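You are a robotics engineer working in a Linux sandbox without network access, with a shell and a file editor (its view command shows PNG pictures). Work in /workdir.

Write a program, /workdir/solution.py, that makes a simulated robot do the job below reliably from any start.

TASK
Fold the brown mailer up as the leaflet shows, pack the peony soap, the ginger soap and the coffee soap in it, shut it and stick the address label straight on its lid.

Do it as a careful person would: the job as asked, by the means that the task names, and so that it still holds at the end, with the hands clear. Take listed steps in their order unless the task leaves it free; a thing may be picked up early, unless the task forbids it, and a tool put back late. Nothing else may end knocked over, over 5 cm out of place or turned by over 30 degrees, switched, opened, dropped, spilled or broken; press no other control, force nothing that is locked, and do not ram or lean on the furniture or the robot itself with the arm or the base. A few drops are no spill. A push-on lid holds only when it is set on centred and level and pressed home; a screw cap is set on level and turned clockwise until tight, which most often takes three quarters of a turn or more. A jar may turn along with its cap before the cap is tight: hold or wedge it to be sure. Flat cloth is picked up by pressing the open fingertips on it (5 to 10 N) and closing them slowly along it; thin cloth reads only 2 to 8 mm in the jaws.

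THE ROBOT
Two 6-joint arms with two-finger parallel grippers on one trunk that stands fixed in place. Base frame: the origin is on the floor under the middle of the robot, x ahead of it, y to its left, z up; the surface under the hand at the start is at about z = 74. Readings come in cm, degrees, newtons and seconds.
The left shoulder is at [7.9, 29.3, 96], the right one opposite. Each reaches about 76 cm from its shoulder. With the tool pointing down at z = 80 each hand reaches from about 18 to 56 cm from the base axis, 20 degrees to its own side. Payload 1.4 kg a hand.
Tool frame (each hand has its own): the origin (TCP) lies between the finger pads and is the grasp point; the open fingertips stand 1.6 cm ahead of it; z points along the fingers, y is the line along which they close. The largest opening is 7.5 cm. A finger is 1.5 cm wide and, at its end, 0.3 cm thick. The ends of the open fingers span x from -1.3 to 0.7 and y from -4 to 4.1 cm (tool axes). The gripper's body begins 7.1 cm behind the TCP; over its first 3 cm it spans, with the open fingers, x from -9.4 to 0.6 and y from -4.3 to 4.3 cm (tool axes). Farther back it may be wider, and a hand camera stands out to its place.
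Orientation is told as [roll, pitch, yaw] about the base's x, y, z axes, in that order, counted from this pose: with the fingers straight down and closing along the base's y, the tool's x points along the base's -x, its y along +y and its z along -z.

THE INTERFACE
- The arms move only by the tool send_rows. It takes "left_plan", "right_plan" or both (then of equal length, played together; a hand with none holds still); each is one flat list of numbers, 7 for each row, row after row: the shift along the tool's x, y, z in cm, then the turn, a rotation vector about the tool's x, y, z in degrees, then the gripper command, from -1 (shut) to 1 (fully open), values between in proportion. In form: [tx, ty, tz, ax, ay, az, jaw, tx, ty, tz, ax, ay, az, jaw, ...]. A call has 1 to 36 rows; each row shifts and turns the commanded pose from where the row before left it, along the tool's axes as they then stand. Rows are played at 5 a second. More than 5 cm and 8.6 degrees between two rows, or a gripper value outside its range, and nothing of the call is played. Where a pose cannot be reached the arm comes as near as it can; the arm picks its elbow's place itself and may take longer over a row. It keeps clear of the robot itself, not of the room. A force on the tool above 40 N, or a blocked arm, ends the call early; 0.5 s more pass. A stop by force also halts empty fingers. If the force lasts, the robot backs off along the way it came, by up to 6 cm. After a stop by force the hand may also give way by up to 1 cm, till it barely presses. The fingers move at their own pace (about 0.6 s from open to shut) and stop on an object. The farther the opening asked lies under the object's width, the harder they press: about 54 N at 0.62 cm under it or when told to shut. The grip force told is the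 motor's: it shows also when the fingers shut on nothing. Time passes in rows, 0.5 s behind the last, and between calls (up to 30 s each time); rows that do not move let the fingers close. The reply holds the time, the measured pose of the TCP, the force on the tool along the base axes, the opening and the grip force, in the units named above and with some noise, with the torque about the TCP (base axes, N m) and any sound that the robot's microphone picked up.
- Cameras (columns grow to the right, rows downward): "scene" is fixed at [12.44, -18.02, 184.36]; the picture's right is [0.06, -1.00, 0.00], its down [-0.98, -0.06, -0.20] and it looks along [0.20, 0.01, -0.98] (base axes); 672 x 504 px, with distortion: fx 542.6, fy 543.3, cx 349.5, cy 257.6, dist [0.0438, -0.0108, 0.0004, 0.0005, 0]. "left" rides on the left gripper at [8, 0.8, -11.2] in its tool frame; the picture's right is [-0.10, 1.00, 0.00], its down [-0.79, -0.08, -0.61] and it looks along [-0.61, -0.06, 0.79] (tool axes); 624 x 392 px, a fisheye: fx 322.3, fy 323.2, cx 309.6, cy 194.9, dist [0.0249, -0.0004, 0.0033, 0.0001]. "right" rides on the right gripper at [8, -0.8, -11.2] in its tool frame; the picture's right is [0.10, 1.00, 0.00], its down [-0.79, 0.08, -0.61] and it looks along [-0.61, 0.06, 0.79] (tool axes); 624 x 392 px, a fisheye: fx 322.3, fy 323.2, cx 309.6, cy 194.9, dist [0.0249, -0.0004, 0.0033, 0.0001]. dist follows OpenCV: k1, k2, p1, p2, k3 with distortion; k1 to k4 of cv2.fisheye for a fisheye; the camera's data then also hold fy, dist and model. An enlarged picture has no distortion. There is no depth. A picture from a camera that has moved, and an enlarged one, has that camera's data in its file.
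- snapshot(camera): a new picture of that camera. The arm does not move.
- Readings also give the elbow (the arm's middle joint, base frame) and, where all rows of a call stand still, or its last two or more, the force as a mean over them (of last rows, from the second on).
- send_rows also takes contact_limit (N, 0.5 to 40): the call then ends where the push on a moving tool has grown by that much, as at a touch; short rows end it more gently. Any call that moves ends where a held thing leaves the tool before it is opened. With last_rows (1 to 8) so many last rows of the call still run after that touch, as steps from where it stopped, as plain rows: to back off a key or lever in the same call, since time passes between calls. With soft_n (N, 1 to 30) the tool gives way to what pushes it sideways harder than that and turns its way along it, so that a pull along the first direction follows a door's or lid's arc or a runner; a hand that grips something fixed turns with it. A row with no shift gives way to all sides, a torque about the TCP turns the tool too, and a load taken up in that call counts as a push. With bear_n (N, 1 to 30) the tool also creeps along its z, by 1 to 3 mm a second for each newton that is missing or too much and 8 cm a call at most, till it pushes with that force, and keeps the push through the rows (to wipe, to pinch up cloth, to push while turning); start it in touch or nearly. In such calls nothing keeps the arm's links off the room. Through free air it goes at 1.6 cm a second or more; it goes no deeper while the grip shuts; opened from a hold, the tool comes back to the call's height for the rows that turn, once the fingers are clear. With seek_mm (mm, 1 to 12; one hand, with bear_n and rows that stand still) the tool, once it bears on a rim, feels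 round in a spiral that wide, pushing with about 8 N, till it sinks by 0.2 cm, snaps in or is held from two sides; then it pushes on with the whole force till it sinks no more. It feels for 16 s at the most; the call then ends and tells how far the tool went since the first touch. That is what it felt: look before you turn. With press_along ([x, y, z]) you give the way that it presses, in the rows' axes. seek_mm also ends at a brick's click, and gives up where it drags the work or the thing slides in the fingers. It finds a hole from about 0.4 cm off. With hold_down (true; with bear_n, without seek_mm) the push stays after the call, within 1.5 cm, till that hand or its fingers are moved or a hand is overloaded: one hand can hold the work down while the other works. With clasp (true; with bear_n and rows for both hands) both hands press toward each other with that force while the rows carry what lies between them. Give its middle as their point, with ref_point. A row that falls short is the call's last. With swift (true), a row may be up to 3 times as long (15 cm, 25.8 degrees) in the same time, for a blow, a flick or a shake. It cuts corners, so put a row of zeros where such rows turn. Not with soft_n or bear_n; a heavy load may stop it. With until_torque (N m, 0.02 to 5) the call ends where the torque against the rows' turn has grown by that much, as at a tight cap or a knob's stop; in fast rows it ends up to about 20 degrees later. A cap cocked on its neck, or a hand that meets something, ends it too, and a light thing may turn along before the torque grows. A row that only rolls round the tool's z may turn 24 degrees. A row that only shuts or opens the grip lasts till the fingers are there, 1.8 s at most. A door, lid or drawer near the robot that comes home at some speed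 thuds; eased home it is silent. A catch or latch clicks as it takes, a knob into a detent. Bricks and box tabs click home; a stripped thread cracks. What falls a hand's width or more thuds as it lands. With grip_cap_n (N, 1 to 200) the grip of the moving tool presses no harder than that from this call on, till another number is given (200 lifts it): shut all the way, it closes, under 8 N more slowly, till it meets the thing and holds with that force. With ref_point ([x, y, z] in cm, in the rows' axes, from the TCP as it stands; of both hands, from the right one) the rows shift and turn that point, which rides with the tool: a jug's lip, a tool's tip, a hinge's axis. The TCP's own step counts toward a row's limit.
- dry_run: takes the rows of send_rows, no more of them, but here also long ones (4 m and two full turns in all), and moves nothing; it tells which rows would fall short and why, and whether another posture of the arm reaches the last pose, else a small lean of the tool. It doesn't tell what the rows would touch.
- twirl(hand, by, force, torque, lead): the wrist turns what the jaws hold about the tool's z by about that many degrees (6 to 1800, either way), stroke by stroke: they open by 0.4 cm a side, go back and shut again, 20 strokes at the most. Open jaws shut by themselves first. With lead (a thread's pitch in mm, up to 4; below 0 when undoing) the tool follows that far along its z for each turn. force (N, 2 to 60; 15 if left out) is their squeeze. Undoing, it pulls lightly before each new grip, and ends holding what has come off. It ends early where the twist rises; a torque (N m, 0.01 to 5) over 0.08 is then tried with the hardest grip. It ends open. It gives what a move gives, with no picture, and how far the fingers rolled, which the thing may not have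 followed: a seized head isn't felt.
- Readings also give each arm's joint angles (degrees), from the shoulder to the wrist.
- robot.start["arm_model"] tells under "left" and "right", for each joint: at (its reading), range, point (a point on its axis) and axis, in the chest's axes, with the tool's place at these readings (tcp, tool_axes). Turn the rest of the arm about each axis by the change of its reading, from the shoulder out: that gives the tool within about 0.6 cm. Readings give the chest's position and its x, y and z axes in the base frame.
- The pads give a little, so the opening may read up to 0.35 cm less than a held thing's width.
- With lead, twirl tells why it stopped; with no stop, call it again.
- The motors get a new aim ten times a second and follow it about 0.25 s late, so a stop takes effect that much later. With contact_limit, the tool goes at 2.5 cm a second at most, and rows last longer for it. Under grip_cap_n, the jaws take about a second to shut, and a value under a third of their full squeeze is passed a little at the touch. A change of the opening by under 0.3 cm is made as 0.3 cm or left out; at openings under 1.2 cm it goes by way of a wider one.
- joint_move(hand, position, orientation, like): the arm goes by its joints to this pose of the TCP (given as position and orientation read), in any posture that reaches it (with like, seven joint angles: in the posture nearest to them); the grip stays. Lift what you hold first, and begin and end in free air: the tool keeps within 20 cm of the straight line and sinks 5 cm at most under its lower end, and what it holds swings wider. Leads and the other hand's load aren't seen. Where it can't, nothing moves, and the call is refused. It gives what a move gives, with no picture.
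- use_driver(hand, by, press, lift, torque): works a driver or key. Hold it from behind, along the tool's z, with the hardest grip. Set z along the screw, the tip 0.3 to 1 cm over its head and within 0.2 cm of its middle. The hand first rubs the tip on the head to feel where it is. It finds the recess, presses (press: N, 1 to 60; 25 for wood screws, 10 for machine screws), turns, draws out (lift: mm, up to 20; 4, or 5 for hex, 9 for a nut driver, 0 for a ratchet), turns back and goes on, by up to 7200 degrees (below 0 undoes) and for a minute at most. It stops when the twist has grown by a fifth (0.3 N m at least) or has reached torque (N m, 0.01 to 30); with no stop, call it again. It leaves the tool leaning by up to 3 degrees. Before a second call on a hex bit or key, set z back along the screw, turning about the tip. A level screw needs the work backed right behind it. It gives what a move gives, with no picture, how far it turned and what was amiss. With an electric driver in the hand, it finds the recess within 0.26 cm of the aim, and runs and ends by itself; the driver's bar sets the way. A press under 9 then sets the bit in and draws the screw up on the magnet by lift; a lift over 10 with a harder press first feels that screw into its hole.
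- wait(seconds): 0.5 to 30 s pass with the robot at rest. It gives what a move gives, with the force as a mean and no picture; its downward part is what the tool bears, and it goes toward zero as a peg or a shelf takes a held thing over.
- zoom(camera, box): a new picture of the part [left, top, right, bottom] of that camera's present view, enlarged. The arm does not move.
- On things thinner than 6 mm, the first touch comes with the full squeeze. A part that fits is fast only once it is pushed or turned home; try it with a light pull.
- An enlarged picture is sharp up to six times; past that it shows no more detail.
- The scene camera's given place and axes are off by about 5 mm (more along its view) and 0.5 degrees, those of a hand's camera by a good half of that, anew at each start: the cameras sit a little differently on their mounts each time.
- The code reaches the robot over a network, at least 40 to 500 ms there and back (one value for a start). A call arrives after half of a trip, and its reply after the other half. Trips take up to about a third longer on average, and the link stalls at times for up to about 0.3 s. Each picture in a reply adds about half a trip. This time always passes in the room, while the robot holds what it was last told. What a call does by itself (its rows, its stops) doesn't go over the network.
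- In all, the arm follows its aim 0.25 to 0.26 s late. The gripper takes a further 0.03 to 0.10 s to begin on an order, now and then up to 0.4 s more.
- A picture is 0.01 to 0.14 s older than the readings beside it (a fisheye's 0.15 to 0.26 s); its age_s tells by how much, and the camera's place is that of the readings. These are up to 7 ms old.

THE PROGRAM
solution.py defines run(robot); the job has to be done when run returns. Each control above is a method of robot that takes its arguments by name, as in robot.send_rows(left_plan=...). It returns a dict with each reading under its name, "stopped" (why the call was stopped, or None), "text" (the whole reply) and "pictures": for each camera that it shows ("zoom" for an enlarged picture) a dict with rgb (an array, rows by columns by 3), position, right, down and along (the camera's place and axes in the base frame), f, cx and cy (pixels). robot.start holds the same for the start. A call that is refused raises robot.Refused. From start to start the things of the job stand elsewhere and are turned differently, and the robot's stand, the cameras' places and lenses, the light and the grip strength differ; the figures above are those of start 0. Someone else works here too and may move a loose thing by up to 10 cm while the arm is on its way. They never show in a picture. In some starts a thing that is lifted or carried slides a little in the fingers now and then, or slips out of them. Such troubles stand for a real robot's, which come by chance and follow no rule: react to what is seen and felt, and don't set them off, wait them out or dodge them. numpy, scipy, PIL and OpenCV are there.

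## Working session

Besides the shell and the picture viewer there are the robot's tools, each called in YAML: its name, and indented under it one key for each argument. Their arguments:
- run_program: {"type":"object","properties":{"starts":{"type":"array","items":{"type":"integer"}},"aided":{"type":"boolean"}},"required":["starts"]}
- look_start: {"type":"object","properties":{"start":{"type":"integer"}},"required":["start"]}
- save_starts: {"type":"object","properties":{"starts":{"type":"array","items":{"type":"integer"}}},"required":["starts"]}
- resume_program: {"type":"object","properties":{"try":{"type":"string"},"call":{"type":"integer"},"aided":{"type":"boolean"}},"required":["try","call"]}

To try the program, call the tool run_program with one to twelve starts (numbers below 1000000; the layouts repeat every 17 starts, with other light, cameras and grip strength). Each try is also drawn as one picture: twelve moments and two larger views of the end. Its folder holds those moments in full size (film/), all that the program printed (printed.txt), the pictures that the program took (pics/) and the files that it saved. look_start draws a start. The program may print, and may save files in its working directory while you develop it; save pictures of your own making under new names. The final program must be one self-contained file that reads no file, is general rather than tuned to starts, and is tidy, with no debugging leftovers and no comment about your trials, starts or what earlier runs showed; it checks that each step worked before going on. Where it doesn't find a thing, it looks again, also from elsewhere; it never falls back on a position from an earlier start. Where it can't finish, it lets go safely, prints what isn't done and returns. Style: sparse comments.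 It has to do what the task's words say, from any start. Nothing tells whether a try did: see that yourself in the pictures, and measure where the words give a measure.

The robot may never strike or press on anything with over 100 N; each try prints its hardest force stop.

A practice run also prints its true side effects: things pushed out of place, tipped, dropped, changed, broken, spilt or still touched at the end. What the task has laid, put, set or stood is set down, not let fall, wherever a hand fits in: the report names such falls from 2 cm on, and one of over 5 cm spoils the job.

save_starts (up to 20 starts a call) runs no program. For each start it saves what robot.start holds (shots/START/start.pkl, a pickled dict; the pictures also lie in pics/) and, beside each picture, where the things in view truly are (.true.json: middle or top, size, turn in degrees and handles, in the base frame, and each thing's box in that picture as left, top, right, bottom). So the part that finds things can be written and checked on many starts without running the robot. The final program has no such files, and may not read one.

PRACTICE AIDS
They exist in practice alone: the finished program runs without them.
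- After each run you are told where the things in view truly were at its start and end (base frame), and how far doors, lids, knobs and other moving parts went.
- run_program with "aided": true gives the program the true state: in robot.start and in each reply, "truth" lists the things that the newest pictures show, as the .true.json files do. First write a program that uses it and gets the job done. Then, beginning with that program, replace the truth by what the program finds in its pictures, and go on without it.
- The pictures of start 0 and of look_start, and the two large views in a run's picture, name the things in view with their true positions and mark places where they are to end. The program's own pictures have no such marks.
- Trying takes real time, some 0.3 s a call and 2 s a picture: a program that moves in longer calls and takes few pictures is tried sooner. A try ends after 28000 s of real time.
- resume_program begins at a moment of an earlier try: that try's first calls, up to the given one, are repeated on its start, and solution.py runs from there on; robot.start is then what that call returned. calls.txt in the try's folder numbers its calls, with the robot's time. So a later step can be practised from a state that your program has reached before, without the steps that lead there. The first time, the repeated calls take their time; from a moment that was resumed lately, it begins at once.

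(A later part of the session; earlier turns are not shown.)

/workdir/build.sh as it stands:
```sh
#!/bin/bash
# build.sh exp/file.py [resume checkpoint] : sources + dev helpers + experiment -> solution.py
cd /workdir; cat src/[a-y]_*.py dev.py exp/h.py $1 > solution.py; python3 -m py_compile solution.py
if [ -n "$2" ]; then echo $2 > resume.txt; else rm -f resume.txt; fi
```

```bash
cd /workdir && ./build.sh exp/e25.py 026_start10/ck_placed.pkl && cat src/d_mailer.py src/e_track.py src/h_job.py
```

```text
# The blank in its own frame (cm): origin under the middle of the base, x toward the lid, y to the left.
CARD = 0.28
HALF_X, HALF_Y, WALL = 5.9, 10.8, 6.75
LID_X, TUCK_X, TUCK_END = 12.65, 24.15, 30.3
TOP_Y, INNER_Y, INNER_END = 17.65, 18.35, 24.82
EAR_Y, EAR_END, WING_Y, WING_END = 10.5, 15.95, 9.73, 15.57


def blank_panels():
    """name: (parent, point on the crease, crease axis, outline)."""
    def both(half):
        return half + [(x, -y) for x, y in half[::-1]]

    notch = [(-12.63 + 1.07 * sin(a), 1.07 * cos(a)) for a in (0, 25, 50, 77)]
    panels = {
        "base": (None, None, None, both([(-HALF_X, HALF_Y), (HALF_X, HALF_Y)])),
        "front": ("base", (-HALF_X, 0), EY, both([(-HALF_X, EAR_Y), (-12.63, EAR_Y)] + notch)),
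        "back": ("base", (HALF_X, 0), -EY, both([(HALF_X, EAR_Y), (LID_X, EAR_Y)])),
        "lid": ("back", (LID_X, 0), -EY, both([(LID_X, WING_Y), (TUCK_X, WING_Y)])),
        "tuck": ("lid", (TUCK_X, 0), -EY,
                 both([(TUCK_X, 9.22), (28.1, 9.22), (28.95, 9.05), (29.65, 8.58), (30.13, 7.87), (TUCK_END, 7.0)])),
    }
    ear = [(6.17, EAR_Y), (6.17, 15.55), (6.57, EAR_END), (10.85, EAR_END), (12.22, 13.5), (12.42, EAR_Y)]
    wing = [(12.95, WING_Y), (13.1, 10.75), (13.55, 11.8), (14.2, 12.7), (15.1, 13.65), (16.3, 14.6),
            (17.8, WING_END), (21.4, WING_END), (23.45, WING_Y)]
    for hand, s in SIDE.items():
        def side(points):
            return [(x, s * y) for x, y in points]

        def strip(y0, x0, y1, x1):
            return side([(-x0, y0), (x0, y0), (x1, y1), (-x1, y1)])

        panels[hand + " outer"] = ("base", (0, s * HALF_Y), s * EX, strip(HALF_Y, 6.02, TOP_Y, 6.02))
        panels[hand + " top"] = (hand + " outer", (0, s * TOP_Y), s * EX, strip(TOP_Y, 5.62, INNER_Y, 5.6))
        panels[hand + " inner"] = (hand + " top", (0, s * INNER_Y), s * EX, strip(INNER_Y, 5.6, INNER_END, 5.33))
        panels[hand + " front ear"] = ("front", (0, s * EAR_Y), s * EX, side([(-x, y) for x, y in ear]))
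        panels[hand + " back ear"] = ("back", (0, s * EAR_Y), s * EX, side(ear))
        panels[hand + " wing"] = ("lid", (0, s * WING_Y), s * EX, side(wing))
    return panels


PANELS = blank_panels()
NAMES = list(PANELS)
CREASES = NAMES[1:]


def fold(angles):
    """For each panel, the map from flat coordinates to the folded mailer's."""
    frames = {"base": np.eye(4)}
    for name in CREASES:
        parent, point, axis, _ = PANELS[name]
        frames[name] = frames[parent] @ turn_about(vec(*point, CARD / 2), axis, angles.get(name, 0.0))
    return frames


def moved_by(name):
    return [] if name == "base" else [name] + moved_by(PANELS[name][0])


def sides_of(outline):
    """Start, end and outward normal of each side of a polygon."""
    a = np.array(outline, float)
    b = np.roll(a, -1, axis=0)
    t = unit(b - a) * np.sign(np.sum(a[:, 0] * b[:, 1] - a[:, 1] * b[:, 0]))
    return a, b, np.column_stack([t[:, 1], -t[:, 0]])


def panel_bounds():
    """Each panel's convex outline as rows of (normal, distance)."""
    bounds = np.tile(vec(0, 0, 1), (len(NAMES), 12, 1))
    for k, name in enumerate(NAMES):
        a, _, n = sides_of(cv2.convexHull(np.float32(PANELS[name][3]))[:, 0])
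        bounds[k, :len(a)] = np.column_stack([n, dot(a, n)])
    return bounds


BOUNDS = panel_bounds()


def depth_in(points):
    """How far flat points (..., panel, 2) lie inside their panels."""
    return np.min(BOUNDS[..., 2] - dot(points[..., None, :], BOUNDS[..., :2]), axis=-1)


def edge_samples(step=0.7):
    """Points along all panel outlines: panel, place, outward normal, and the panel across a crease or -1."""
    rows = []
    for k, name in enumerate(NAMES):
        for a, b, n in zip(*sides_of(PANELS[name][3])):
            count = max(1, int(norm(b - a) / step))
            for s in (np.arange(count) + 0.5) / count:
                p = a + s * (b - a)
                across = np.flatnonzero(depth_in(np.tile(p + 0.05 * n, (len(NAMES), 1))) > 0)
                rows.append((k, *p, 0, *n, 0, across[0] if len(across) else -1))
    rows = np.array(rows)
    return rows[:, 0].astype(int), rows[:, 1:4], rows[:, 4:7], rows[:, 7].astype(int)


EDGE_PANEL, EDGE_POINT, EDGE_NORMAL, EDGE_ACROSS = edge_samples()
CARRIES = np.array([[c in moved_by(name) for c in CREASES] for name in NAMES], float)


def hits(frames, eye, points):
    """For each ray from eye through a point and each panel: where it meets it, in units of the point's range."""
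    back = np.array([inv(F) for F in frames])
    origin = back[:, :3, :3] @ eye + back[:, :3, 3]
    ray = np.einsum("kij,nj->nki", back[:, :3, :3], points - eye)
    t = (CARD / 2 - origin[:, 2]) / np.where(np.abs(ray[..., 2]) < 1e-9, 1e-9, ray[..., 2])
    inside = depth_in(origin[:, :2] + t[..., None] * ray[..., :2]) > 0
    return np.where(inside & (t > 0), t, np.inf)


def box_corners(x, y, z):
    return np.array([(a, b, c) for a in x for b in y for c in z], float)


def hand_parts(hand, opening):
    """The hand as convex pieces in its tool frame."""
    finger = [(1.6, -0.4, 0.25), (0.0, -1.4, 0.45), (-1.7, -3.0, 0.7), (-5.5, -6.8, 2.3), (-7.1, -7.6, 2.3)]
    parts = []
    for s in (1, -1):
        rings = [box_corners((x, 0.65), (s * opening / 2, s * (opening / 2 + thick)), (z,)) for z, x, thick in finger]
        parts += [np.vstack(rings[:3]), np.vstack(rings[2:])]
    y = 0.8 * SIDE[hand]
    return parts + [box_corners((-9.4, 0.6), (-4.3, 4.3), (-7.1, -10.1)),
                    box_corners((-7.6, -1.2), (-3.2, 3.2), (-10.1, -20.0)),
                    np.vstack([box_corners((-1.5,), (-1.2, 1.2), (-11, -14)), box_corners((9,), (y - 1, y + 1), (-13, -15))]),
                    box_corners((6.3, 11.5), (y - 2.2, y + 2.2), (-10.2, -15.5))]


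class View:
    """A picture prepared for finding card edges; source is the camera that took it."""

    def __init__(self, source, picture, arms):
        self.source = source
        self.camera = Camera(picture)
        self.given = self.camera.T
        self.q = arms[source].kin.solve(self.given @ inv(arms[source].eye))[0] if source in HANDS else None
        smooth = cv2.GaussianBlur(self.camera.rgb.astype(np.float32), (0, 0), 0.8)
        self.warm = (smooth[..., 0] - smooth[..., 2]) / (smooth.sum(axis=2) + 60)
        self.light = np.log(smooth.sum(axis=2) + 40)
        self.hidden = None

    def mask_robot(self, arms, beyond):
        """Marks where the robot is in the picture, as far as it is nearer than beyond."""
        cam = self.camera
        mask = np.zeros(cam.rgb.shape[:2], np.uint8)
        for hand in HANDS:
            arm = arms[hand]
            T = arm.at if hand != self.source else cam.T @ inv(nudged(arm.eye, arm.error[Arm.MOUNT]))
            parts = [apply(T, part) for part in hand_parts(hand, arm.width)]
            if hand == self.source:
                parts = parts[:5]
            else:
                joints = arm.kin.joints(arm.q)[0]
                cube = box_corners(*[(-3.3, 3.3)] * 3)
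                parts += [np.vstack([a + cube, b + cube]) for a, b in zip(joints[1:4], joints[2:5])]
            for part in parts:
                local = apply(inv(cam.T), np.vstack([part, (part[:, None] + part).reshape(-1, 3) / 2]))
                if local[:, 2].min() > -2 and norm(local).min() < beyond:
                    cv2.fillConvexPoly(mask, cv2.convexHull(np.int32(cam.pixels(local))), 1)
        self.hidden = cv2.dilate(mask, np.ones((7, 7), np.uint8))

    def along(self, image, uv, normal, offsets):
        grid = np.float32(uv[:, None] + normal[:, None] * offsets[:, None])
        return cv2.remap(image, grid[..., 0], grid[..., 1], cv2.INTER_LINEAR, borderMode=cv2.BORDER_REPLICATE)


def find_fingertip(rgb, guess):
    """The pixel of a dark fingertip against a bright ground, or None."""
    u, v = np.int32(guess)
    patch = np.float32(rgb[v - 18:v + 26, u - 20:u + 20].max(axis=2))
    patch = cv2.resize(patch, None, fx=4, fy=4, interpolation=cv2.INTER_CUBIC)
    dark, bright = np.percentile(patch[-24:], 15), np.median(patch[:64])
    if bright < 1.8 * dark + 20:
        return None
    labels = cv2.connectedComponents(np.uint8(patch < (dark + bright) / 2))[1]
    ys, xs = np.nonzero(labels == np.bincount(labels[-16:].ravel(), minlength=2)[1:].argmax() + 1)
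    end = ys < ys.min() + 16
    if ys.min() == 0 or np.ptp(xs[end]) > 40:
        return None
    return vec(u - 20, v - 18) + (vec(xs[end].mean(), ys.min()) + 0.5) / 4 - 0.5


def visible_edges(camera, place, angles):
    """The mailer's edges that a camera sees: pixel, normal, slopes of the pixel's offset, and their kind."""
    folded = fold(angles)
    frames = np.array([place @ folded[name] for name in NAMES])
    eye = camera.T[:3, 3]
    R = frames[EDGE_PANEL, :3, :3]
    middle = dot(R, (EDGE_POINT + CARD / 2 * EZ)[:, None]) + frames[EDGE_PANEL, :3, 3]
    outward, up = dot(R, EDGE_NORMAL[:, None]), R[:, :, 2]
    facing = dot(unit(eye - middle), up)
    P = middle + up * np.sign(facing)[:, None] * CARD / 2
    uv = camera.project(P)
    keep = camera.inside(uv, 5) & (np.abs(facing) > 0.12) & ((P - eye) @ camera.T[:3, 2] > 2)
    index = np.flatnonzero(keep)
    t = hits(frames, eye, P[index] - 0.15 * outward[index])
    t[np.arange(len(index)), EDGE_PANEL[index]] = np.inf
    index = index[t.min(axis=1) > 1]
    P, uv, outward, up = P[index], uv[index], outward[index], up[index]
    tangent = unit(camera.project(P + 0.05 * np.cross(up, outward)) - uv)
    normal = tangent[:, ::-1] * (1, -1)
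    normal *= np.sign(dot(normal, camera.project(P + 0.05 * outward) - uv))[:, None]
    push = np.column_stack([dot(camera.project(P + 0.02 * e) - uv, normal) / 0.02 for e in np.eye(3)])
    aside = unit(push)
    against_card = np.isfinite(hits(frames, eye, P + 0.5 * aside).min(axis=1))

    def turning(point, axes):
        return np.radians(np.cross(P - point, push) @ axes.T)

    creases = np.zeros((len(P), len(CREASES)))
    for k, name in enumerate(CREASES):
        F = frames[k + 1]
        creases[:, k] = turning(apply(F, (*PANELS[name][1], CARD / 2)), F[:3, :3] @ PANELS[name][2])
    creases *= CARRIES[EDGE_PANEL[index]]
    slopes = np.hstack([push, turning(place[:3, 3], np.eye(3)), creases, -push, -turning(eye, np.eye(3))])
    across = EDGE_ACROSS[index]
    bend = dot(frames[across, :3, 2], up)
    useful = (across < 0) | (bend < 0.85)
    return uv[useful], normal[useful], slopes[useful], against_card[useful], index[useful]


def edge_strength(view, uv, normal, against_card, reach):
    """How much each offset along the normal looks like the expected edge."""
    offsets = np.arange(-reach - 1.5, reach + 1.6, 0.5)
    warm, light = (view.along(image, uv, normal, offsets) for image in (view.warm, view.light))
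    cooler, darker = warm[:, :-6] - warm[:, 6:], light[:, :-6] - light[:, 6:]
    strength = np.where(against_card[:, None], np.abs(darker) / 0.25, cooler / 0.16)
    strength *= np.clip(warm[:, :-6] / 0.08, 0, 1)
    return offsets[3:-3], strength * (view.along(view.hidden, uv, normal, offsets[3:-3]) == 0)


def support(view, place, angles):
    """How well a picture bears out the edges of a mailer in this place and shape."""
    uv, normal, _, against_card, _ = visible_edges(view.camera, place, angles)
    if not len(uv):
        return 0.0
    offsets, strength = edge_strength(view, uv, normal, against_card, 4)
    found = np.max(np.clip(strength, 0, 1) * np.exp(-0.5 * (offsets / 3.0) ** 2), axis=1)
    return np.sum((found - 0.3) * (view.along(view.hidden, uv, normal, np.zeros(1))[:, 0] == 0))


class Tracker:
    """Kalman filter over the mailer's place and creases and the errors of the arms and cameras."""

    PLACE, ANGLES, OWN = slice(0, 6), slice(6, 22), 22
    BLOCK = {"left": slice(22, 52), "right": slice(52, 82), "scene": slice(82, 88)}

    def __init__(self, arms):
        self.arms = arms
        self.place = on_table(0, 0, 0)
        self.angles = dict.fromkeys(CREASES, 0.0)
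        self.scene_error = np.zeros(6)
        self.cov = np.diag(np.r_[2, 2, 0.01, 0.01, 0.01, 4, [0.1] * 16, Arm.SPREAD, Arm.SPREAD, [0.5] * 3, [0.4] * 3] ** 2)
        self.seen_from = {h: arms[h].q for h in HANDS}
        for hand in HANDS:
            q = arms[hand].kin.solve(pose((38, 12 * SIDE[hand], 82), TOOL_DOWN))[0]
            slopes = np.zeros((3, len(self.cov)))
            slopes[:, self.BLOCK[hand]][:, :24] = arms[hand].model(q, 0.0, True)[1][:3]
            self.measure(slopes, np.zeros(3), 0.45)

    def measure(self, slopes, surprise, sigma):
        gain = self.cov @ slopes.T @ np.linalg.inv(slopes @ self.cov @ slopes.T + sigma ** 2 * np.eye(len(slopes)))
        self.shift(gain @ surprise)
        self.cov -= gain @ slopes @ self.cov

    def shift(self, d):
        self.place = nudged(self.place, d[self.PLACE])
        self.angles = {name: self.angles[name] + x for name, x in zip(CREASES, d[self.ANGLES])}
        self.scene_error += d[self.BLOCK["scene"]]
        for hand in HANDS:
            self.arms[hand].error += d[self.BLOCK[hand]]

    def forget(self, k, sigma):
        self.cov[k, :] = self.cov[:, k] = 0
        self.cov[k, k] = sigma ** 2

    def expect(self, angles, sigma):
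        for name, angle in angles.items():
            self.angles[name] = float(angle)
            self.forget(6 + CREASES.index(name), sigma)

    def may_have_moved(self, far, turn):
        self.cov[[0, 1, 5], [0, 1, 5]] += vec(far, far, turn) ** 2

    def age(self, hand):
        """The part of an arm's error that its model doesn't cover fades as the arm moves on."""
        arm, first = self.arms[hand], self.BLOCK[hand].start
        k = np.arange(first, first + 30)[Arm.PASSING]
        keep = 0.9 * np.exp(-norm(arm.q - self.seen_from[hand]) / 60)
        arm.error[Arm.PASSING] *= keep
        self.cov[k, :] *= keep
        self.cov[:, k] *= keep
        self.cov[k, k] += (1 - keep ** 2) * Arm.SPREAD[Arm.PASSING] ** 2
        self.seen_from[hand] = arm.q

    def fit_mount(self, hand, views):
        """Places the hand's camera by where the open fingertips appear in its pictures."""
        arm, cam = self.arms[hand], views[0].camera
        columns = np.arange(len(self.cov))[self.BLOCK[hand]][Arm.MOUNT]
        for tip in (vec(0.6, 3.98, 1.6), vec(0.6, -3.98, 1.6)):
            def pixel(change):
                return cam.pixels(apply(inv(nudged(arm.eye, arm.error[Arm.MOUNT] + change)), tip))

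            found = [find_fingertip(view.camera.rgb, pixel(0)) for view in views]
            found = [uv for uv in found if uv is not None and norm(uv - pixel(0)) < 17]
            if found:
                slopes = np.zeros((2, len(self.cov)))
                slopes[:, columns] = np.transpose([(pixel(0.01 * e) - pixel(0)) / 0.01 for e in np.eye(6)])
                self.measure(slopes, np.median(found, axis=0) - pixel(0), 0.8)

    def camera_pose(self, view):
        if view.source == "scene":
            return nudged(view.given, self.scene_error), np.eye(6)
        return self.arms[view.source].camera_pose(view.q)

    def fit(self, views, shapes=()):
        """Brings the estimate in line with the pictures, in that one of several shapes which they bear out best.

        Returns for each panel how many of its edge points were found and how many were expected.
        """
        for hand in {view.source for view in views} & set(HANDS):
            self.age(hand)
        G = [np.eye(self.OWN, len(self.cov))]
        poses = []
        for view in views:
            T, slopes = self.camera_pose(view)
            G.append(np.zeros((6, len(self.cov))))
            G[-1][:, self.BLOCK[view.source]] = slopes
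            poses.append(T)
            view.camera.T = T
            view.mask_robot(self.arms, norm(T[:3, 3] - self.place[:3, 3]) + 12)
        G = np.vstack(G)
        if shapes:
            self.expect(shapes[0], 3)
            doubtful = np.any([CARRIES[:, CREASES.index(name)] for name in shapes[0]], axis=0)
            y = self.align(views, poses, G @ self.cov @ G.T + 1e-4 * np.eye(len(G)), doubtful)[0]
            place = nudged(self.place, y[self.PLACE])
            angles = {name: self.angles[name] + x for name, x in zip(CREASES, y[self.ANGLES])}
            self.scores = [sum(support(view, place, {**angles, **shape}) for view in views) for shape in shapes]
            self.expect(shapes[np.argmax(self.scores)], 3)
        prior = G @ self.cov @ G.T + 1e-4 * np.eye(len(G))
        y, info, found = self.align(views, poses, prior)
        gain = self.cov @ G.T @ np.linalg.inv(prior)
        self.shift(gain @ y)
        targets = [nudged(T, d) for T, d in zip(poses, y[self.OWN:].reshape(-1, 6))]
        left = [twist_between(self.camera_pose(view)[0], T) for view, T in zip(views, targets)]
        self.shift(gain @ np.concatenate([np.zeros(self.OWN), *left]))
        self.cov -= gain @ (prior - np.linalg.inv(info)) @ gain.T
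        self.cov = (self.cov + self.cov.T) / 2
        for view in views:
            view.camera.T = self.camera_pose(view)[0]
        return found

    def align(self, views, poses, prior, ignored=np.zeros(len(NAMES), bool)):
        y, stiff = np.zeros(len(prior)), np.linalg.inv(prior)
        for trust in (1, 0.8, 0.6, 0.4, 0.25, 0.12, 0.05, 0, 0):
            place = nudged(self.place, y[self.PLACE])
            angles = {name: self.angles[name] + x for name, x in zip(CREASES, y[self.ANGLES])}
            rows = []
            for k, (view, T) in enumerate(zip(views, poses)):
                own = slice(self.OWN + 6 * k, self.OWN + 6 * k + 6)
                view.camera.T = nudged(T, y[own])
                uv, normal, slopes, against_card, index = visible_edges(view.camera, place, angles)
                if not len(uv):
                    continue
                J = np.zeros((len(uv), len(y)))
                J[:, :self.OWN], J[:, own] = slopes[:, :self.OWN], slopes[:, self.OWN:]
                spread = np.minimum(trust * np.sqrt(dot(J @ prior, J)), 22) + 1.3
                offsets, strength = edge_strength(view, uv, normal, against_card, np.ceil(2.2 * spread.max()))
                peaks = strength * (strength >= ndimage.maximum_filter1d(strength, 3, axis=1))
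                score = np.minimum(peaks, 1.2) * np.exp(-0.35 * (offsets / spread[:, None]) ** 2)
                best = np.argmax(score * (np.abs(offsets) < 2.2 * spread[:, None]), axis=1)
                n = np.arange(len(uv))
                a, b, c = (strength[n, np.clip(best + i, 0, len(offsets) - 1)] for i in (-1, 0, 1))
                d = offsets[best] + 0.25 * np.clip((c - a) / np.maximum(2 * b - a - c, 1e-6), -1, 1)
                weight = np.clip((peaks[n, best] - 0.2) / 0.6, 0, 1) * (np.abs(d) < 2.2 * spread)
                free = (view.along(view.hidden, uv, normal, np.zeros(1))[:, 0] == 0) & ~ignored[EDGE_PANEL[index]]
                rows.append((J[free], d[free], weight[free], spread[free], index[free]))
                view.last = uv[free], normal[free], d[free], weight[free]
            if not rows:
                return 0 * y, stiff, {}
            J, d, weight, spread, index = (np.concatenate(part) for part in zip(*rows))
            step = np.zeros(len(y))
            for _ in range(6):
                w = weight / (1 + ((d - J @ step) / (0.6 * spread)) ** 2) / (spread + 0.5) ** 2
                info = stiff + J.T @ (J * w[:, None])
                step = np.linalg.solve(info, J.T @ (w * d) - stiff @ y)
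            y += step
        good = (weight > 0.2) & (np.abs(d - J @ step) < 1.5)
        panel = EDGE_PANEL[index]
        return y, info, {name: (int(good[panel == k].sum()), int(np.sum(panel == k))) for k, name in enumerate(NAMES)}


def facing(along, closing):
    """Tool axes for fingers that point along one direction and close along another."""
    z = unit(along)
    y = unit(closing - z * dot(z, np.asarray(closing, float)))
    return np.column_stack([np.cross(y, z), y, z])


def tilted(yaw=0.0, lean=0.0, toward=0.0):
    """Tool axes: fingers down, turned by yaw, then leant so that they point toward a compass direction."""
    return rot(rot(EZ, toward) @ -EY, lean) @ rot(EZ, yaw) @ TOOL_DOWN


def tip_of(T, opening, finger):
    """Where a fingertip (1 or -1 along the tool's y, 0 for the middle) is."""
    return apply(T, (0.3, finger * (opening / 2 + 0.12) if finger else 0, 1.6))


def touch(place, R, opening=None, finger=0, force=(0, 0, 0), torque=(0, 0, 0)):
    """The step that puts a fingertip at a place."""
    tip = tip_of(np.eye(4), opening, finger)
    return Step(pose(np.asarray(place, float) - R @ tip, R), opening, force, tip, torque)


def own(hand, name):
    """A panel's name, given its name in the mirror image that the hand's steps are written in."""
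    return re.sub("left|right", lambda m: hand if m.group() == "left" else OTHER[hand], name)


class Job:
    def __init__(self, robot):
        self.robot = robot
        self.arms = Arms(robot)
        self.track = Tracker(self.arms)
        self.scene = Camera(robot.start["pictures"]["scene"])

    @property
    def place(self):
        return self.track.place

    @property
    def angles(self):
        return self.track.angles

    def picture(self, source):
        if source in HANDS:
            return View(source, self.robot.snapshot(camera=source)["pictures"][source], self.arms)
        uv = self.scene.project(apply(self.place, box_corners((-14, 28), (-26, 26), (0, 16))))
        low, high = np.clip([uv.min(axis=0), uv.max(axis=0)], 0, self.scene.size).astype(int).tolist()
        return View(source, self.robot.zoom(camera="scene", box=low + high)["pictures"]["zoom"], self.arms)

    def look(self, *sources, shapes=()):
        views = [self.picture(source) for source in sources]
        self.found = self.track.fit(views, shapes)
        return views

    def measure(self, hand, name, angles, *sources):
        """Looks for a crease's angle. The name is the one in the hand's mirror image."""
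        name = own(hand, name)
        self.look(*sources, shapes=[{name: a} for a in angles])
        return self.angles[name]

    def move(self, paths, **options):
        """Moves hands by steps in the mailer's frame. They are written for the left hand and mirrored for the right."""
        paths = {h: [step.mirrored(SIDE[h]) for step in as_steps(p)] for h, p in paths.items()}
        return self.arms.move(paths, self.place, **options)

    def at(self, hand):
        return Step(inv(self.place) @ self.arms[hand].at).mirrored(SIDE[hand]).T

    def tip(self, hand, finger=0):
        return tip_of(self.at(hand), self.arms[hand].width, finger)

    def angles_for(self, hand):
        """The creases' angles as they are in the mirror image that the hand's steps are written in."""
        return {name: self.angles[own(hand, name)] for name in CREASES}

    def travel(self, goals, height=9.0):
        """Moves hands over the mailer, with the fingertips at least this high on the way."""
        paths = {}
        for hand, goal in goals.items():
            here = Step(self.at(hand), self.arms[hand].step.opening)
            up = [lifted(s, EZ * max(0, height + 1.6 - s.T[2, 3])) for s in (here, goal)]
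            paths[hand] = up + [goal]
        self.move(paths, rest=2)

    def margin(self, hand, path):
        return min(self.arms[hand].margin(self.place @ step.mirrored(SIDE[hand]).T) for step in as_steps(path))

    def choose(self, hand, options, path):
        """The first option whose path the arm follows with ease, or else the one it follows best."""
        return max(options, key=lambda option: min(7.0, self.margin(hand, path(option))))
```

```bash
cd /workdir && cat src/j_fold.py src/l_shut.py
```

```text
CREASE_LENGTH = {"front": 21, "back": 21, "lid": 19.5, "tuck": 18.4, "side": 11.6, "wing": 10.5, "ear": 6.25}


def set_by(angle):
    """The angle to which a crease springs back after being bent so far."""
    return max(0.0, 0.6 * (angle - 15))


def resistance(kind, angle, rest):
    """The torque (N cm) that holds a crease at an angle, given the angle at which it rests."""
    peak = max(angle, max(rest, 0) / 0.6 + 15)
    share = max(0.0, angle - set_by(peak)) / (peak - set_by(peak))
    return CREASE_LENGTH[kind] * np.interp(peak, (30, 90), (3.2, 2.1)) * share


def sweep(start, end, step=10):
    return np.linspace(start, end, int(np.ceil(abs(end - start) / step)) + 1)


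def lifted(step, by, opening=None):
    return Step(shifted(step.T, by), step.opening if opening is None else opening)


def pushing(frame, edge, outward, R, finger, depth, force=0.0, away=None, opening=5.0):
    """The step in which a finger lies against the outer face of a panel, depth inside a point of its edge.

    While the panel is still low the finger also bears on that edge, to carry it by friction.
    """
    edge = apply(frame, (*edge, CARD / 2))
    along, push = frame[:3, :3] @ vec(*outward, 0), frame[:3, 2]
    slant = min(0, wrap(atan2(R[:, 2] @ push, -R[:, 2] @ along) - 60) + 60)
    down, side = push * sin(slant) - along * cos(slant), push * cos(slant) + along * sin(slant)
    away = max(-1.0, slant / 35) if away is None else away
    tip = edge + min(depth, (edge[2] - 0.6) / max(0.1, -down[2]) if slant else depth) * down - (0.25 + away) * side
    return touch(tip, R, opening, finger, force * push - along * (force > 0) * np.interp(slant, (-35, -10), (2.5 + 0.5 * force, 0)))


def land(job, steps):
    """Brings hands down gently until they press as their steps say."""
    job.move({h: [lifted(s, 1.5 * EZ), lifted(s, 0.8 * EZ)] for h, s in steps.items()}, speed=8, rest=1)
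    job.arms.settle(*steps)
    job.move({h: [lifted(s, z * EZ) for z in (0.4, 0.1, -0.2)] + [lifted(s, 0).toward(s, x) for x in (0.3, 0.6, 1)]
              for h, s in steps.items()})


def hold_base(job, hand, x, y, R, opening):
    step = touch((x, y, CARD), R, opening, force=(0, 0, -22))
    job.travel({hand: lifted(step, 3 * EZ)})
    land(job, {hand: step})


def pry(job, hand, name, kind, hinge, outward, length, postures, angle, enough, twice=False):
    """Clamps a flap between a fingertip in its crease and one beyond its edge and rolls it up, till it stays up enough."""
    hinge, outward = vec(*hinge, CARD), vec(*outward, 0)
    axis, inner = np.cross(outward, EZ), -np.sign(postures[0][:, 1] @ outward)
    clamp = max(13, 1.9 * resistance(kind, 15, 0) / length)
    press = -0.9 * clamp * EZ

    def rolled(R, a, opening=None):
        step = touch(hinge, rot(axis, a - 2) @ R, opening or length - 0.3, inner, press)
        step.opening -= 0 if opening else 0.3 + min(a / 10, 1)
        return step

    R = job.choose(hand, postures, lambda R: rolled(R, angle))
    turns = [a for a in (0, 0, 1, 2, 4, 7, *sweep(10, angle, 5)) if job.margin(hand, rolled(R, a)) > 2]
    down = touch(hinge - 0.35 * outward, rot(axis, -2.3) @ R, min(OPEN, length + 1.2), inner)
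    rest = job.angles[own(hand, name)]
    for _ in range(5):
        if rest > enough:
            return
        job.travel({hand: lifted(down, (2.5 + length * sin(rest)) * EZ)})
        job.look(hand)
        land(job, {hand: Step(down.T, down.opening, (0, 0, -12))})
        job.move({hand: Step(down.T, length - 0.4, (0, 0, -12))}, rest=5, grip_cap_n=20)
        S(job, 'clamp', [hand], inner)
        job.move({hand: [rolled(R, a) for a in turns]}, grip_cap_n=clamp)
        S(job, 'rolled', [hand], inner)
        if twice and rest < 8:
            again = [rolled(R, a, OPEN) for a in (turns[-1], turns[-1], 3)] + [rolled(R, a) for a in (3, 3, 3, *turns[4:])]
            job.move({hand: again})
            S(job, 'again', [hand], inner)
        free = touch(hinge + 0.3 * EZ, rot(axis, turns[-1] - 2) @ R, OPEN, inner)
        job.move({hand: [free, touch(hinge + 2 * EZ, rot(axis, 25) @ R, OPEN, inner), lifted(down, 7 * EZ, OPEN)]},
                 rest=2, grip_cap_n=200)
        job.track.may_have_moved(0.4, 1.5)
        rest = job.measure(hand, name, np.arange(0, 46, 3), hand)
    if rest < enough:
        raise Failed(f"the {own(hand, name)} flap would not lift")


def pry_side(job, hand):
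    pry(job, hand, "left inner", "side", (0, INNER_Y), (0, 1), INNER_END - INNER_Y, [tilted(0, a, 0) for a in (10, 18, 26)], 60, 18)


def pry_back_ear(job, hand):
    pry(job, hand, "left back ear", "ear", (8.6, EAR_Y), (0, 1), EAR_END - EAR_Y, [tilted(0, a, 0) for a in (15, 22, 28)], 55, 14)


def pry_front(job, hand):
    pry(job, hand, "front", "front", (-HALF_X, 6), (-1, 0), WALL, [tilted(-90, a, -90) for a in (12, 20, 27)], 48, 17, True)


def push_over(job, hand, name, kind, edge, outward, R, angle, depth):
    """Folds a raised flap over with the shut fingers, while the other hand holds the blank."""
    angles = job.angles_for(hand)
    rest = angles[name]
    lever = np.subtract(edge, PANELS[name][1]) @ outward - depth
    finger = np.sign(R[:, 1] @ vec(*outward, 0))

    def step(a, force=0.0, away=None):
        return pushing(fold({**angles, name: a})[name], edge, outward, R, finger, depth, force, away)

    def bracing(push):
        brace = hold.placed(np.eye(4))
        brace.load[:2] -= 0.8 * push.load[:2] * (1, -1)
        return brace

    hold = job.arms[OTHER[hand]].step.placed(inv(job.place)).mirrored(SIDE[OTHER[hand]])
    start = step(rest, away=0.8)
    job.travel({hand: lifted(start, 4 * EZ)})
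    job.move({hand: lifted(start, 0.2 * EZ)}, speed=8, rest=1)
    job.arms.settle(hand)
    angles_on_way = (rest, rest, *sweep(rest, max(rest, 60), 5), *sweep(max(rest, 60) + 10, angle))
    arc = [step(a, 0.1 + resistance(kind, a, rest) / lever) for a in angles_on_way]
    job.move({hand: arc, OTHER[hand]: [bracing(s) for s in arc]}, speed=8, rest=1)
    S(job, 'over', [hand], finger)
    job.move({hand: [step(angle + 4, x * resistance(kind, angle, rest) / lever) for x in (1.5, 2.1, 2.7)]}, rest=1)
    S(job, 'more', [hand], finger)
    back = [step(a, resistance(kind, a, set_by(angle)) / lever, 0.0) for a in sweep(angle, set_by(angle), 15)]
    clear = step(set_by(angle) - 8, away=1.0)
    job.move({hand: back + [clear, lifted(clear, 5 * EZ)]}, speed=12)


def fold_back_ear(job, hand):
    hold_base(job, OTHER[hand], 1, 5.5, tilted(0, 5, 0), 5)
    push_over(job, hand, "left back ear", "ear", (8.7, EAR_END), (0, 1), tilted(0, 30, -50), 168, 1.6)


def fold_front(job, hand):
    hold_base(job, OTHER[hand], 3.8, 5.5, tilted(0, 5, 0), OPEN)
    lean = np.interp(job.place[0, 3], (38, 43), (20, 30))
    push_over(job, hand, "front", "front", (-HALF_X - WALL, 6.5), (-1, 0), rot(EY, -lean) @ tilted(-90, 27, -90), 170, 1.8)


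def on_front(angle, y, height, force=(0, 0, 0), opening=0.0, lean=20):
    """The step that has the front wall between the fingertips, at a height along the wall."""
    wall = fold({"front": angle})["front"]
    return touch(apply(wall, (-HALF_X - height, y, CARD / 2)), rot(EY, angle - 90) @ tilted(-90, lean, -90), opening, force=force)


def hold_front(job, hand, y=5.5):
    rest = job.angles["front"]
    job.travel({hand: on_front(rest, y, 9, opening=3)})
    job.move({hand: on_front(rest, y, 4.3, opening=3)}, speed=10, rest=1)
    job.arms.grip({hand: 0})
    job.move({hand: on_front(88, y, 4.3, (0, 0, -10))}, speed=5, rest=1)


def let_go_front(job, hand, y=5.5):
    rest = job.angles["front"]
    job.move({hand: [on_front(rest, y, 4.3), on_front(rest, y, 4.3, opening=3), on_front(rest, y, 9, opening=3)]}, speed=12)


def fold_front_ear(job, hand):
    """Swings an ear of the standing front wall inward, while the other hand holds that wall."""
    R = tilted(0, 12, -90)
    rest = job.angles_for(hand)["left front ear"]

    def step(a, force=0.0, away=0.0):
        ear = fold({"front": 88, "left front ear": a})["left front ear"]
        behind = np.interp(a, (-45, 0, 40, 90), (3.0, 2.4, 1.7, 0.45)) + away
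        return touch(apply(ear, (-HALF_X - 3.8, EAR_Y + 3.4, CARD / 2 - behind)), R, 0, force=force * ear[:3, 2])

    start = step(rest, away=1.0)
    job.travel({hand: lifted(start, 5 * EZ)})
    job.move({hand: start}, speed=10, rest=1)
    job.move({hand: [step(a, resistance("ear", a, rest) / 3.4) for a in sweep(rest, 170)]}, speed=8, rest=1)
    S(job, 'over')
    back = [step(a, resistance("ear", a, 93) / 3.4) for a in sweep(170, 93, 15)]
    clear = step(85, away=0.8)
    job.move({hand: back + [clear, lifted(clear, 5 * EZ)]}, speed=12)


PARK = touch((0, 17, 13), tilted(-30, 15, -60), OPEN)


def stand_back(job, *hands):
    job.travel(dict.fromkeys(hands, PARK))
    job.track.may_have_moved(0.5, 2)


def stand_front(job):
    """Bends the front wall right over, so that it springs back to upright."""
    def shape(a):
        return {"front": a, **{h + " front ear": np.interp(a, (65, 90), (0, -45)) for h in HANDS}}

    for _ in range(4):
        if job.angles["front"] < 60:
            pry_front(job, "left")
        job.travel({"left": touch((-12, 8, 9), tilted(-90, 25, -90), 0)})
        fold_front(job, "left")
        stand_back(job, *HANDS)
        job.look(*HANDS, shapes=[shape(a) for a in np.arange(0, 100, 4)])
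        S(job, 'front', [])
        if job.angles["front"] > 86:
            return
    if job.angles["front"] < 80:
        raise Failed("the front wall would not stand up")


def turn_in_front_ear(job, hand):
    for _ in range(3):
        hold_front(job, OTHER[hand])
        fold_front_ear(job, hand)
        let_go_front(job, OTHER[hand])
        stand_back(job, *HANDS)
        if job.measure(hand, "left front ear", np.arange(-52, 100, 6), hand) > 85:
            return
    raise Failed(f"the {hand} front ear would not stay in")


def turn_in_back_ear(job, hand):
    for _ in range(3):
        pry_back_ear(job, hand)
        fold_back_ear(job, hand)
        stand_back(job, *HANDS)
        if job.measure(hand, "left back ear", np.arange(0, 100, 4), hand) > 85:
            return
    raise Failed(f"the {hand} back ear would not stay in")


def on_back_ear(start, angle, opening=0.0, press=0.0, lean=3.0):
    """The step that has a standing back ear between the fingers: taken at one angle of the back wall, turned to another."""
    R = tilted(0, lean, 0)
    middle = apply(fold({"back": start, "left back ear": 90})["left back ear"], (HALF_X + 3.3, EAR_Y + 2.8, CARD / 2))
    hinge = vec(HALF_X, EAR_Y, CARD / 2)
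    T = turn_about(hinge, -EY, angle - start) @ touch(middle - 0.5 * R[:, 2], R).T
    torque = resistance("back", angle, 0) if press else 0
    return Step(T, opening, -press * EZ, apply(inv(T), hinge), -torque * EY)


def raise_back(job):
    """Lifts the back wall by its ears, hand over hand. The right hand goes on holding it, and with it the blank."""
    stages = [("right", 0, 29), ("left", 29, 58), ("right", 58, 87)]
    job.travel({h: lifted(on_back_ear(a, a, 3.5), 5 * EZ) for h, a, _ in stages[:2]})
    for k, (hand, start, end) in enumerate(stages):
        job.move({hand: [lifted(on_back_ear(start, start, 3.5), 5 * EZ), on_back_ear(start, start, 3.5)]}, speed=12, rest=1)
        job.arms.settle(hand)
        job.arms.grip({hand: 0})
        if k:
            free = on_back_ear(stages[k - 1][1], start, 3.5)
            job.move({hand: [on_back_ear(start, start, press=17)] * 3,
                      OTHER[hand]: [free, free, free, Step(free.T @ pose((0, 0, -5)), 3.5)]}, speed=12)
            S(job, 'over', [hand])
        job.move({hand: [on_back_ear(start, a, press=17) for a in (start, *sweep(start, end, 6))]}, rest=1)
        S(job, 'raised', [hand])
    job.track.expect({"back": 87}, 5)


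def at_side(y, z, tilt, lean, opening, force=(0, 0)):
    """The step with the inner fingertip at a place in the box's cross-section."""
    return touch((0.3 + (lean - 12) / 16, y, z), rot(EX, -tilt) @ tilted(0, lean, 0), opening, -1, (0, *force))


def astride_side(z, opening, press=0.0):
    """The step with a side wall between the fingers, leant so far that the palm reaches the wall's top."""
    return Step(at_side(10.5 - opening / 2, z, 0, 46, opening).T, opening, -press * EZ, (0.4, 0, -7))


def roll_side(job, hand):
    """Carries a side wall up, rolls its inner wall over the ears and presses on the top till the tabs click."""
    low = min(2.0, 0.3 + 3.3 * sin(job.angles[hand + " inner"]))
    start = at_side(25.1, low, 45, 12, 0)
    job.travel({hand: lifted(start, 0.7 * EY + 5 * EZ)})
    job.move({hand: [lifted(start, 0.7 * EY + 2 * EZ), start]}, speed=8, rest=1)
    job.arms.settle(hand)
    job.move({hand: [at_side(23.2, low, 45, 12, 0), at_side(19.9, 1.7, 45, 12, 0)]}, speed=6, rest=1)
    arc = []
    for a in sweep(14, 104, 6):
        reach = np.interp(a, (14, 50, 104), (9.2, 8.9, 8.3))
        lean, opening = np.interp(a, (14, 85), (12, 38)), np.interp(a, (35, 75), (0, 4.5))
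        arc.append(at_side(HALF_Y + reach * cos(a), 0.14 + reach * sin(a), 45, lean, opening,
                           resistance("side", a - 8, 0) / 10 * vec(-sin(a), cos(a))))
    job.move({hand: arc}, speed=8, rest=1)
    S(job, 'arc', [hand], -1)
    job.move({hand: [at_side(6.9, 8.0, 35, 39, 4.9, (-2, -3)), at_side(6.2, 6.1, 15, 41, 5.0, (-2, -4)),
                     at_side(6.7, 4.3, 5, 44, 4.4, (-2, -3))]}, speed=5, rest=1)
    S(job, 'roll', [hand], -1)
    job.arms.sounds = ""
    job.move({hand: [at_side(8.0, 3.2, 0, 46, 3.0, (-2, -3)), astride_side(2.6, 1.5, 1), astride_side(2.0, 1.3, 5)]}, speed=5)
    S(job, 'roll', [hand], -1)
    for press in (21, 25, 28):
        job.move({hand: [astride_side(1.7, 1.3, x * press) for x in (0.6, 0.8, 1)]}, rest=2)
        S(job, 'press', [hand], -1)
        if job.arms.sounds.count("click") >= 2:
            break
    else:
        raise Failed(f"the {hand} side did not lock")
    job.move({hand: astride_side(1.7, 1.3, 3)}, rest=1)
    job.track.expect({hand + part: 90 for part in (" outer", " top", " inner", " front ear", " back ear")}, 0.3)
    job.track.expect({"front": 89.5, "back": 89.5}, 1)


def let_go(job, hands, opening=3.5, by=8 * EZ):
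    steps = {h: Step(job.at(h), opening) for h in hands}
    job.move({h: [step, step, lifted(step, by)] for h, step in steps.items()}, speed=14)


def carry_box(job, hand, place):
    """Slides the mailer to a new place by the side wall that is between the fingers."""
    job.move({hand: Step(job.at(hand), 0)}, rest=3)
    held = Step(job.at(hand), 0)
    job.track.place = place
    job.move({hand: held}, speed=10, spin=20, rest=1)
    job.move({hand: Step(held.T, 0, -12 * EZ, (0.4, 0, -4))}, rest=1)
    job.track.place = job.arms[hand].at @ inv(held.mirrored(SIDE[hand]).T)
    job.track.place = on_table(*job.place[:2, 3], heading(job.place))
    job.track.may_have_moved(0.8, 3)


UPRIGHT = {"back": 90}


def on_wing(angle, opening, rest=None):
    """The step that has a wing of the upright lid between the fingers."""
    crease = apply(fold(UPRIGHT)["lid"], (18.4, WING_Y, CARD / 2))
    T = turn_about(crease, EZ, angle) @ touch(crease + 2.2 * EY, tilted(-90, 45, -90)).T
    return Step(T, opening, torque=EZ * (0 if rest is None else resistance("wing", angle, rest)))


def astride_wing(angle, rest, away=0.0):
    """The step with one finger behind the lid and the tip of the other on a wing's outer face."""
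    wing = fold({**UPRIGHT, "left wing": angle})["left wing"]
    tip = apply(wing, (20, WING_Y + 3.6, -0.1 - away))
    opening = HALF_X + CARD / 2 + np.interp(angle, (100, 140), (1.0, -0.1)) - tip[0] - 0.12
    push = wing[:3, 2] * (0, 1, 0) * resistance("wing", angle, rest) / 3.6
    return touch(tip, tilted(-90, 60, -90), max(0.0, opening), -1, push)


def both(path):
    return dict.fromkeys(HANDS, path)


def backed(step, by, opening=None):
    return lifted(step, -by * step.T[:3, 2], opening)


def fold_wings(job):
    """Turns both wings in by a pinch, then squeezes them flat on the lid so that they stay square to it."""
    job.travel(both(backed(on_wing(0, 4.5), 7)), height=15)
    job.move(both(on_wing(0, 4.5)), speed=10, rest=1)
    job.arms.settle(*HANDS)
    job.arms.grip(dict.fromkeys(HANDS, 0))
    S(job, 'pinched')
    job.move(both([on_wing(a, 0, 0) for a in sweep(0, 108, 7)]), rest=1)
    S(job, 'turned')
    rest = set_by(105)
    free = on_wing(rest, 3.0)
    job.move(both([on_wing(a, 0, rest) for a in sweep(108, rest, 8)] + [free, free, backed(free, 7)]), speed=12)
    S(job, 'free')
    start = astride_wing(rest, rest, 0.8)
    job.move(both([backed(start, 6), start]), speed=12, rest=1)
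    job.arms.settle(*HANDS)
    job.move(both([astride_wing(a, rest) for a in sweep(rest, 130, 8)]), rest=1)
    S(job, 'swept', HANDS, -1)
    job.move(both([astride_wing(a, rest) for a in sweep(135, 178, 8)]), rest=3)
    S(job, 'flat', HANDS, -1)
    clear = astride_wing(88, 92, 1.0)
    job.move(both([astride_wing(a, 92) for a in sweep(170, 90, 10)] + [clear, backed(clear, 6)]), speed=12)
    job.track.expect({"left wing": 92, "right wing": 92}, 4)


def on_tuck(angle, opening, rest=None):
    """The step that has the tuck flap of the upright lid between the fingers."""
    crease = apply(fold(UPRIGHT)["lid"], (TUCK_X, 0.5, CARD / 2))
    T = turn_about(crease, -EY, angle) @ touch(crease + 1.8 * EZ, tilted(-90, 42, -90)).T
    if rest is None:
        return Step(T, opening)
    torque = resistance("tuck", angle, rest)
    return Step(T, opening, (torque / 13, 0, -10), apply(inv(T), crease), -torque * EY)


def start_tuck(job, hand):
    """Bends the tuck flap forward by a pinch, as far as the wrist goes."""
    turns = [a for a in sweep(0, 88, 4) if job.margin(hand, on_tuck(a, 0)) > 5]
    start = on_tuck(0, 5)
    job.travel({hand: lifted(start, 12 * EY + EZ)}, height=20)
    job.move({hand: start}, speed=12, rest=1)
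    job.arms.settle(hand)
    job.arms.grip({hand: 0})
    job.move({hand: [on_tuck(a, 0, 0) for a in (0, *sweep(0, turns[-1], 6))]}, rest=1)
    S(job, 'turned', [hand])
    rest = set_by(turns[-1] - 4)
    free = on_tuck(rest, 3.5)
    job.move({hand: [on_tuck(a, 0, rest) for a in sweep(turns[-1], rest, 8)] + [free, free, backed(free, 7.5)]}, speed=12)
    job.track.expect({"tuck": rest, "lid": 0}, 5)


def astride_corner(lid, tuck, lean, slack=0.0, away=0.0, force=(0, 0, 0)):
    """The step with one fingertip on the tuck flap and the other behind the lid, either side of their crease."""
    frames = fold({**UPRIGHT, "lid": lid, "tuck": tuck})
    tip = apply(frames["tuck"], (TUCK_X + 3.6, 1, -0.1 - away))
    opening = apply(inv(frames["lid"]), tip)[2] / cos(lid - lean) - 0.12 + slack
    return touch(tip, rot(EY, -lean) @ tilted(-90, 40, -90), opening, -1, force)


def on_lid(lid, lean, opening, press):
    tip = apply(fold({**UPRIGHT, "lid": lid})["lid"], (TUCK_X - 3.3, 1, 0))
    return touch(tip, rot(EY, -lean) @ tilted(-90, 40, -90), opening, 1, -press * EZ)


def shut_lid(job, hand):
    """Takes the lid by its corner with the tuck flap squeezed in, brings that flap inside the front wall and presses the lid home."""
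    rest, lid, bent = job.angles["tuck"], job.angles["lid"], 120
    start = astride_corner(lid, rest, 5, 2.5, 1.2)
    job.move({hand: [lifted(start, 3 * EZ + 4 * EY), start]}, speed=10, rest=1)
    job.arms.settle(hand)
    job.move({hand: [astride_corner(lid + t / 15, t, np.interp(t, (rest, 100), (5, -12)), np.interp(t, (95, bent), (2, 0)),
                                    force=-EZ * resistance("tuck", t, rest) / 3.6) for t in sweep(rest, bent, 7)]}, rest=2)
    S(job, 'corner', [hand], -1)

    def lowered(a):
        down = np.interp(a, (15, 67), (10, 6))
        return astride_corner(a, bent, a - 21, force=(min(0, down * sin(a) - resistance("lid", a, lid) / 8.5) / cos(a), 0, -down))

    for part in (sweep(lid + 8, 30, 5), sweep(35, 55, 5), sweep(58, 67, 3)):
        job.move({hand: [lowered(a) for a in part]}, rest=1)
        S(job, 'lowered', [hand], -1)
    job.move({hand: [on_lid(68, 30, 5.4, 6), on_lid(70, 15, 6.8, 7)]}, rest=1)
    S(job, 'opened', [hand], 1)
    job.move({hand: [on_lid(a, 12, 7.2, 8) for a in sweep(74, 90, 4)] + [on_lid(92, 12, 7.2, 12)]}, rest=2)
    S(job, 'pressed', [hand], 1)
    job.move({hand: [on_lid(90, 12, 7.2, 3), lifted(on_lid(90, 12, 7.2, 0), 7 * EZ)]}, speed=10)
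    job.track.expect({"tuck": 90, "lid": 90, "left wing": 90, "right wing": 90}, 3)
```

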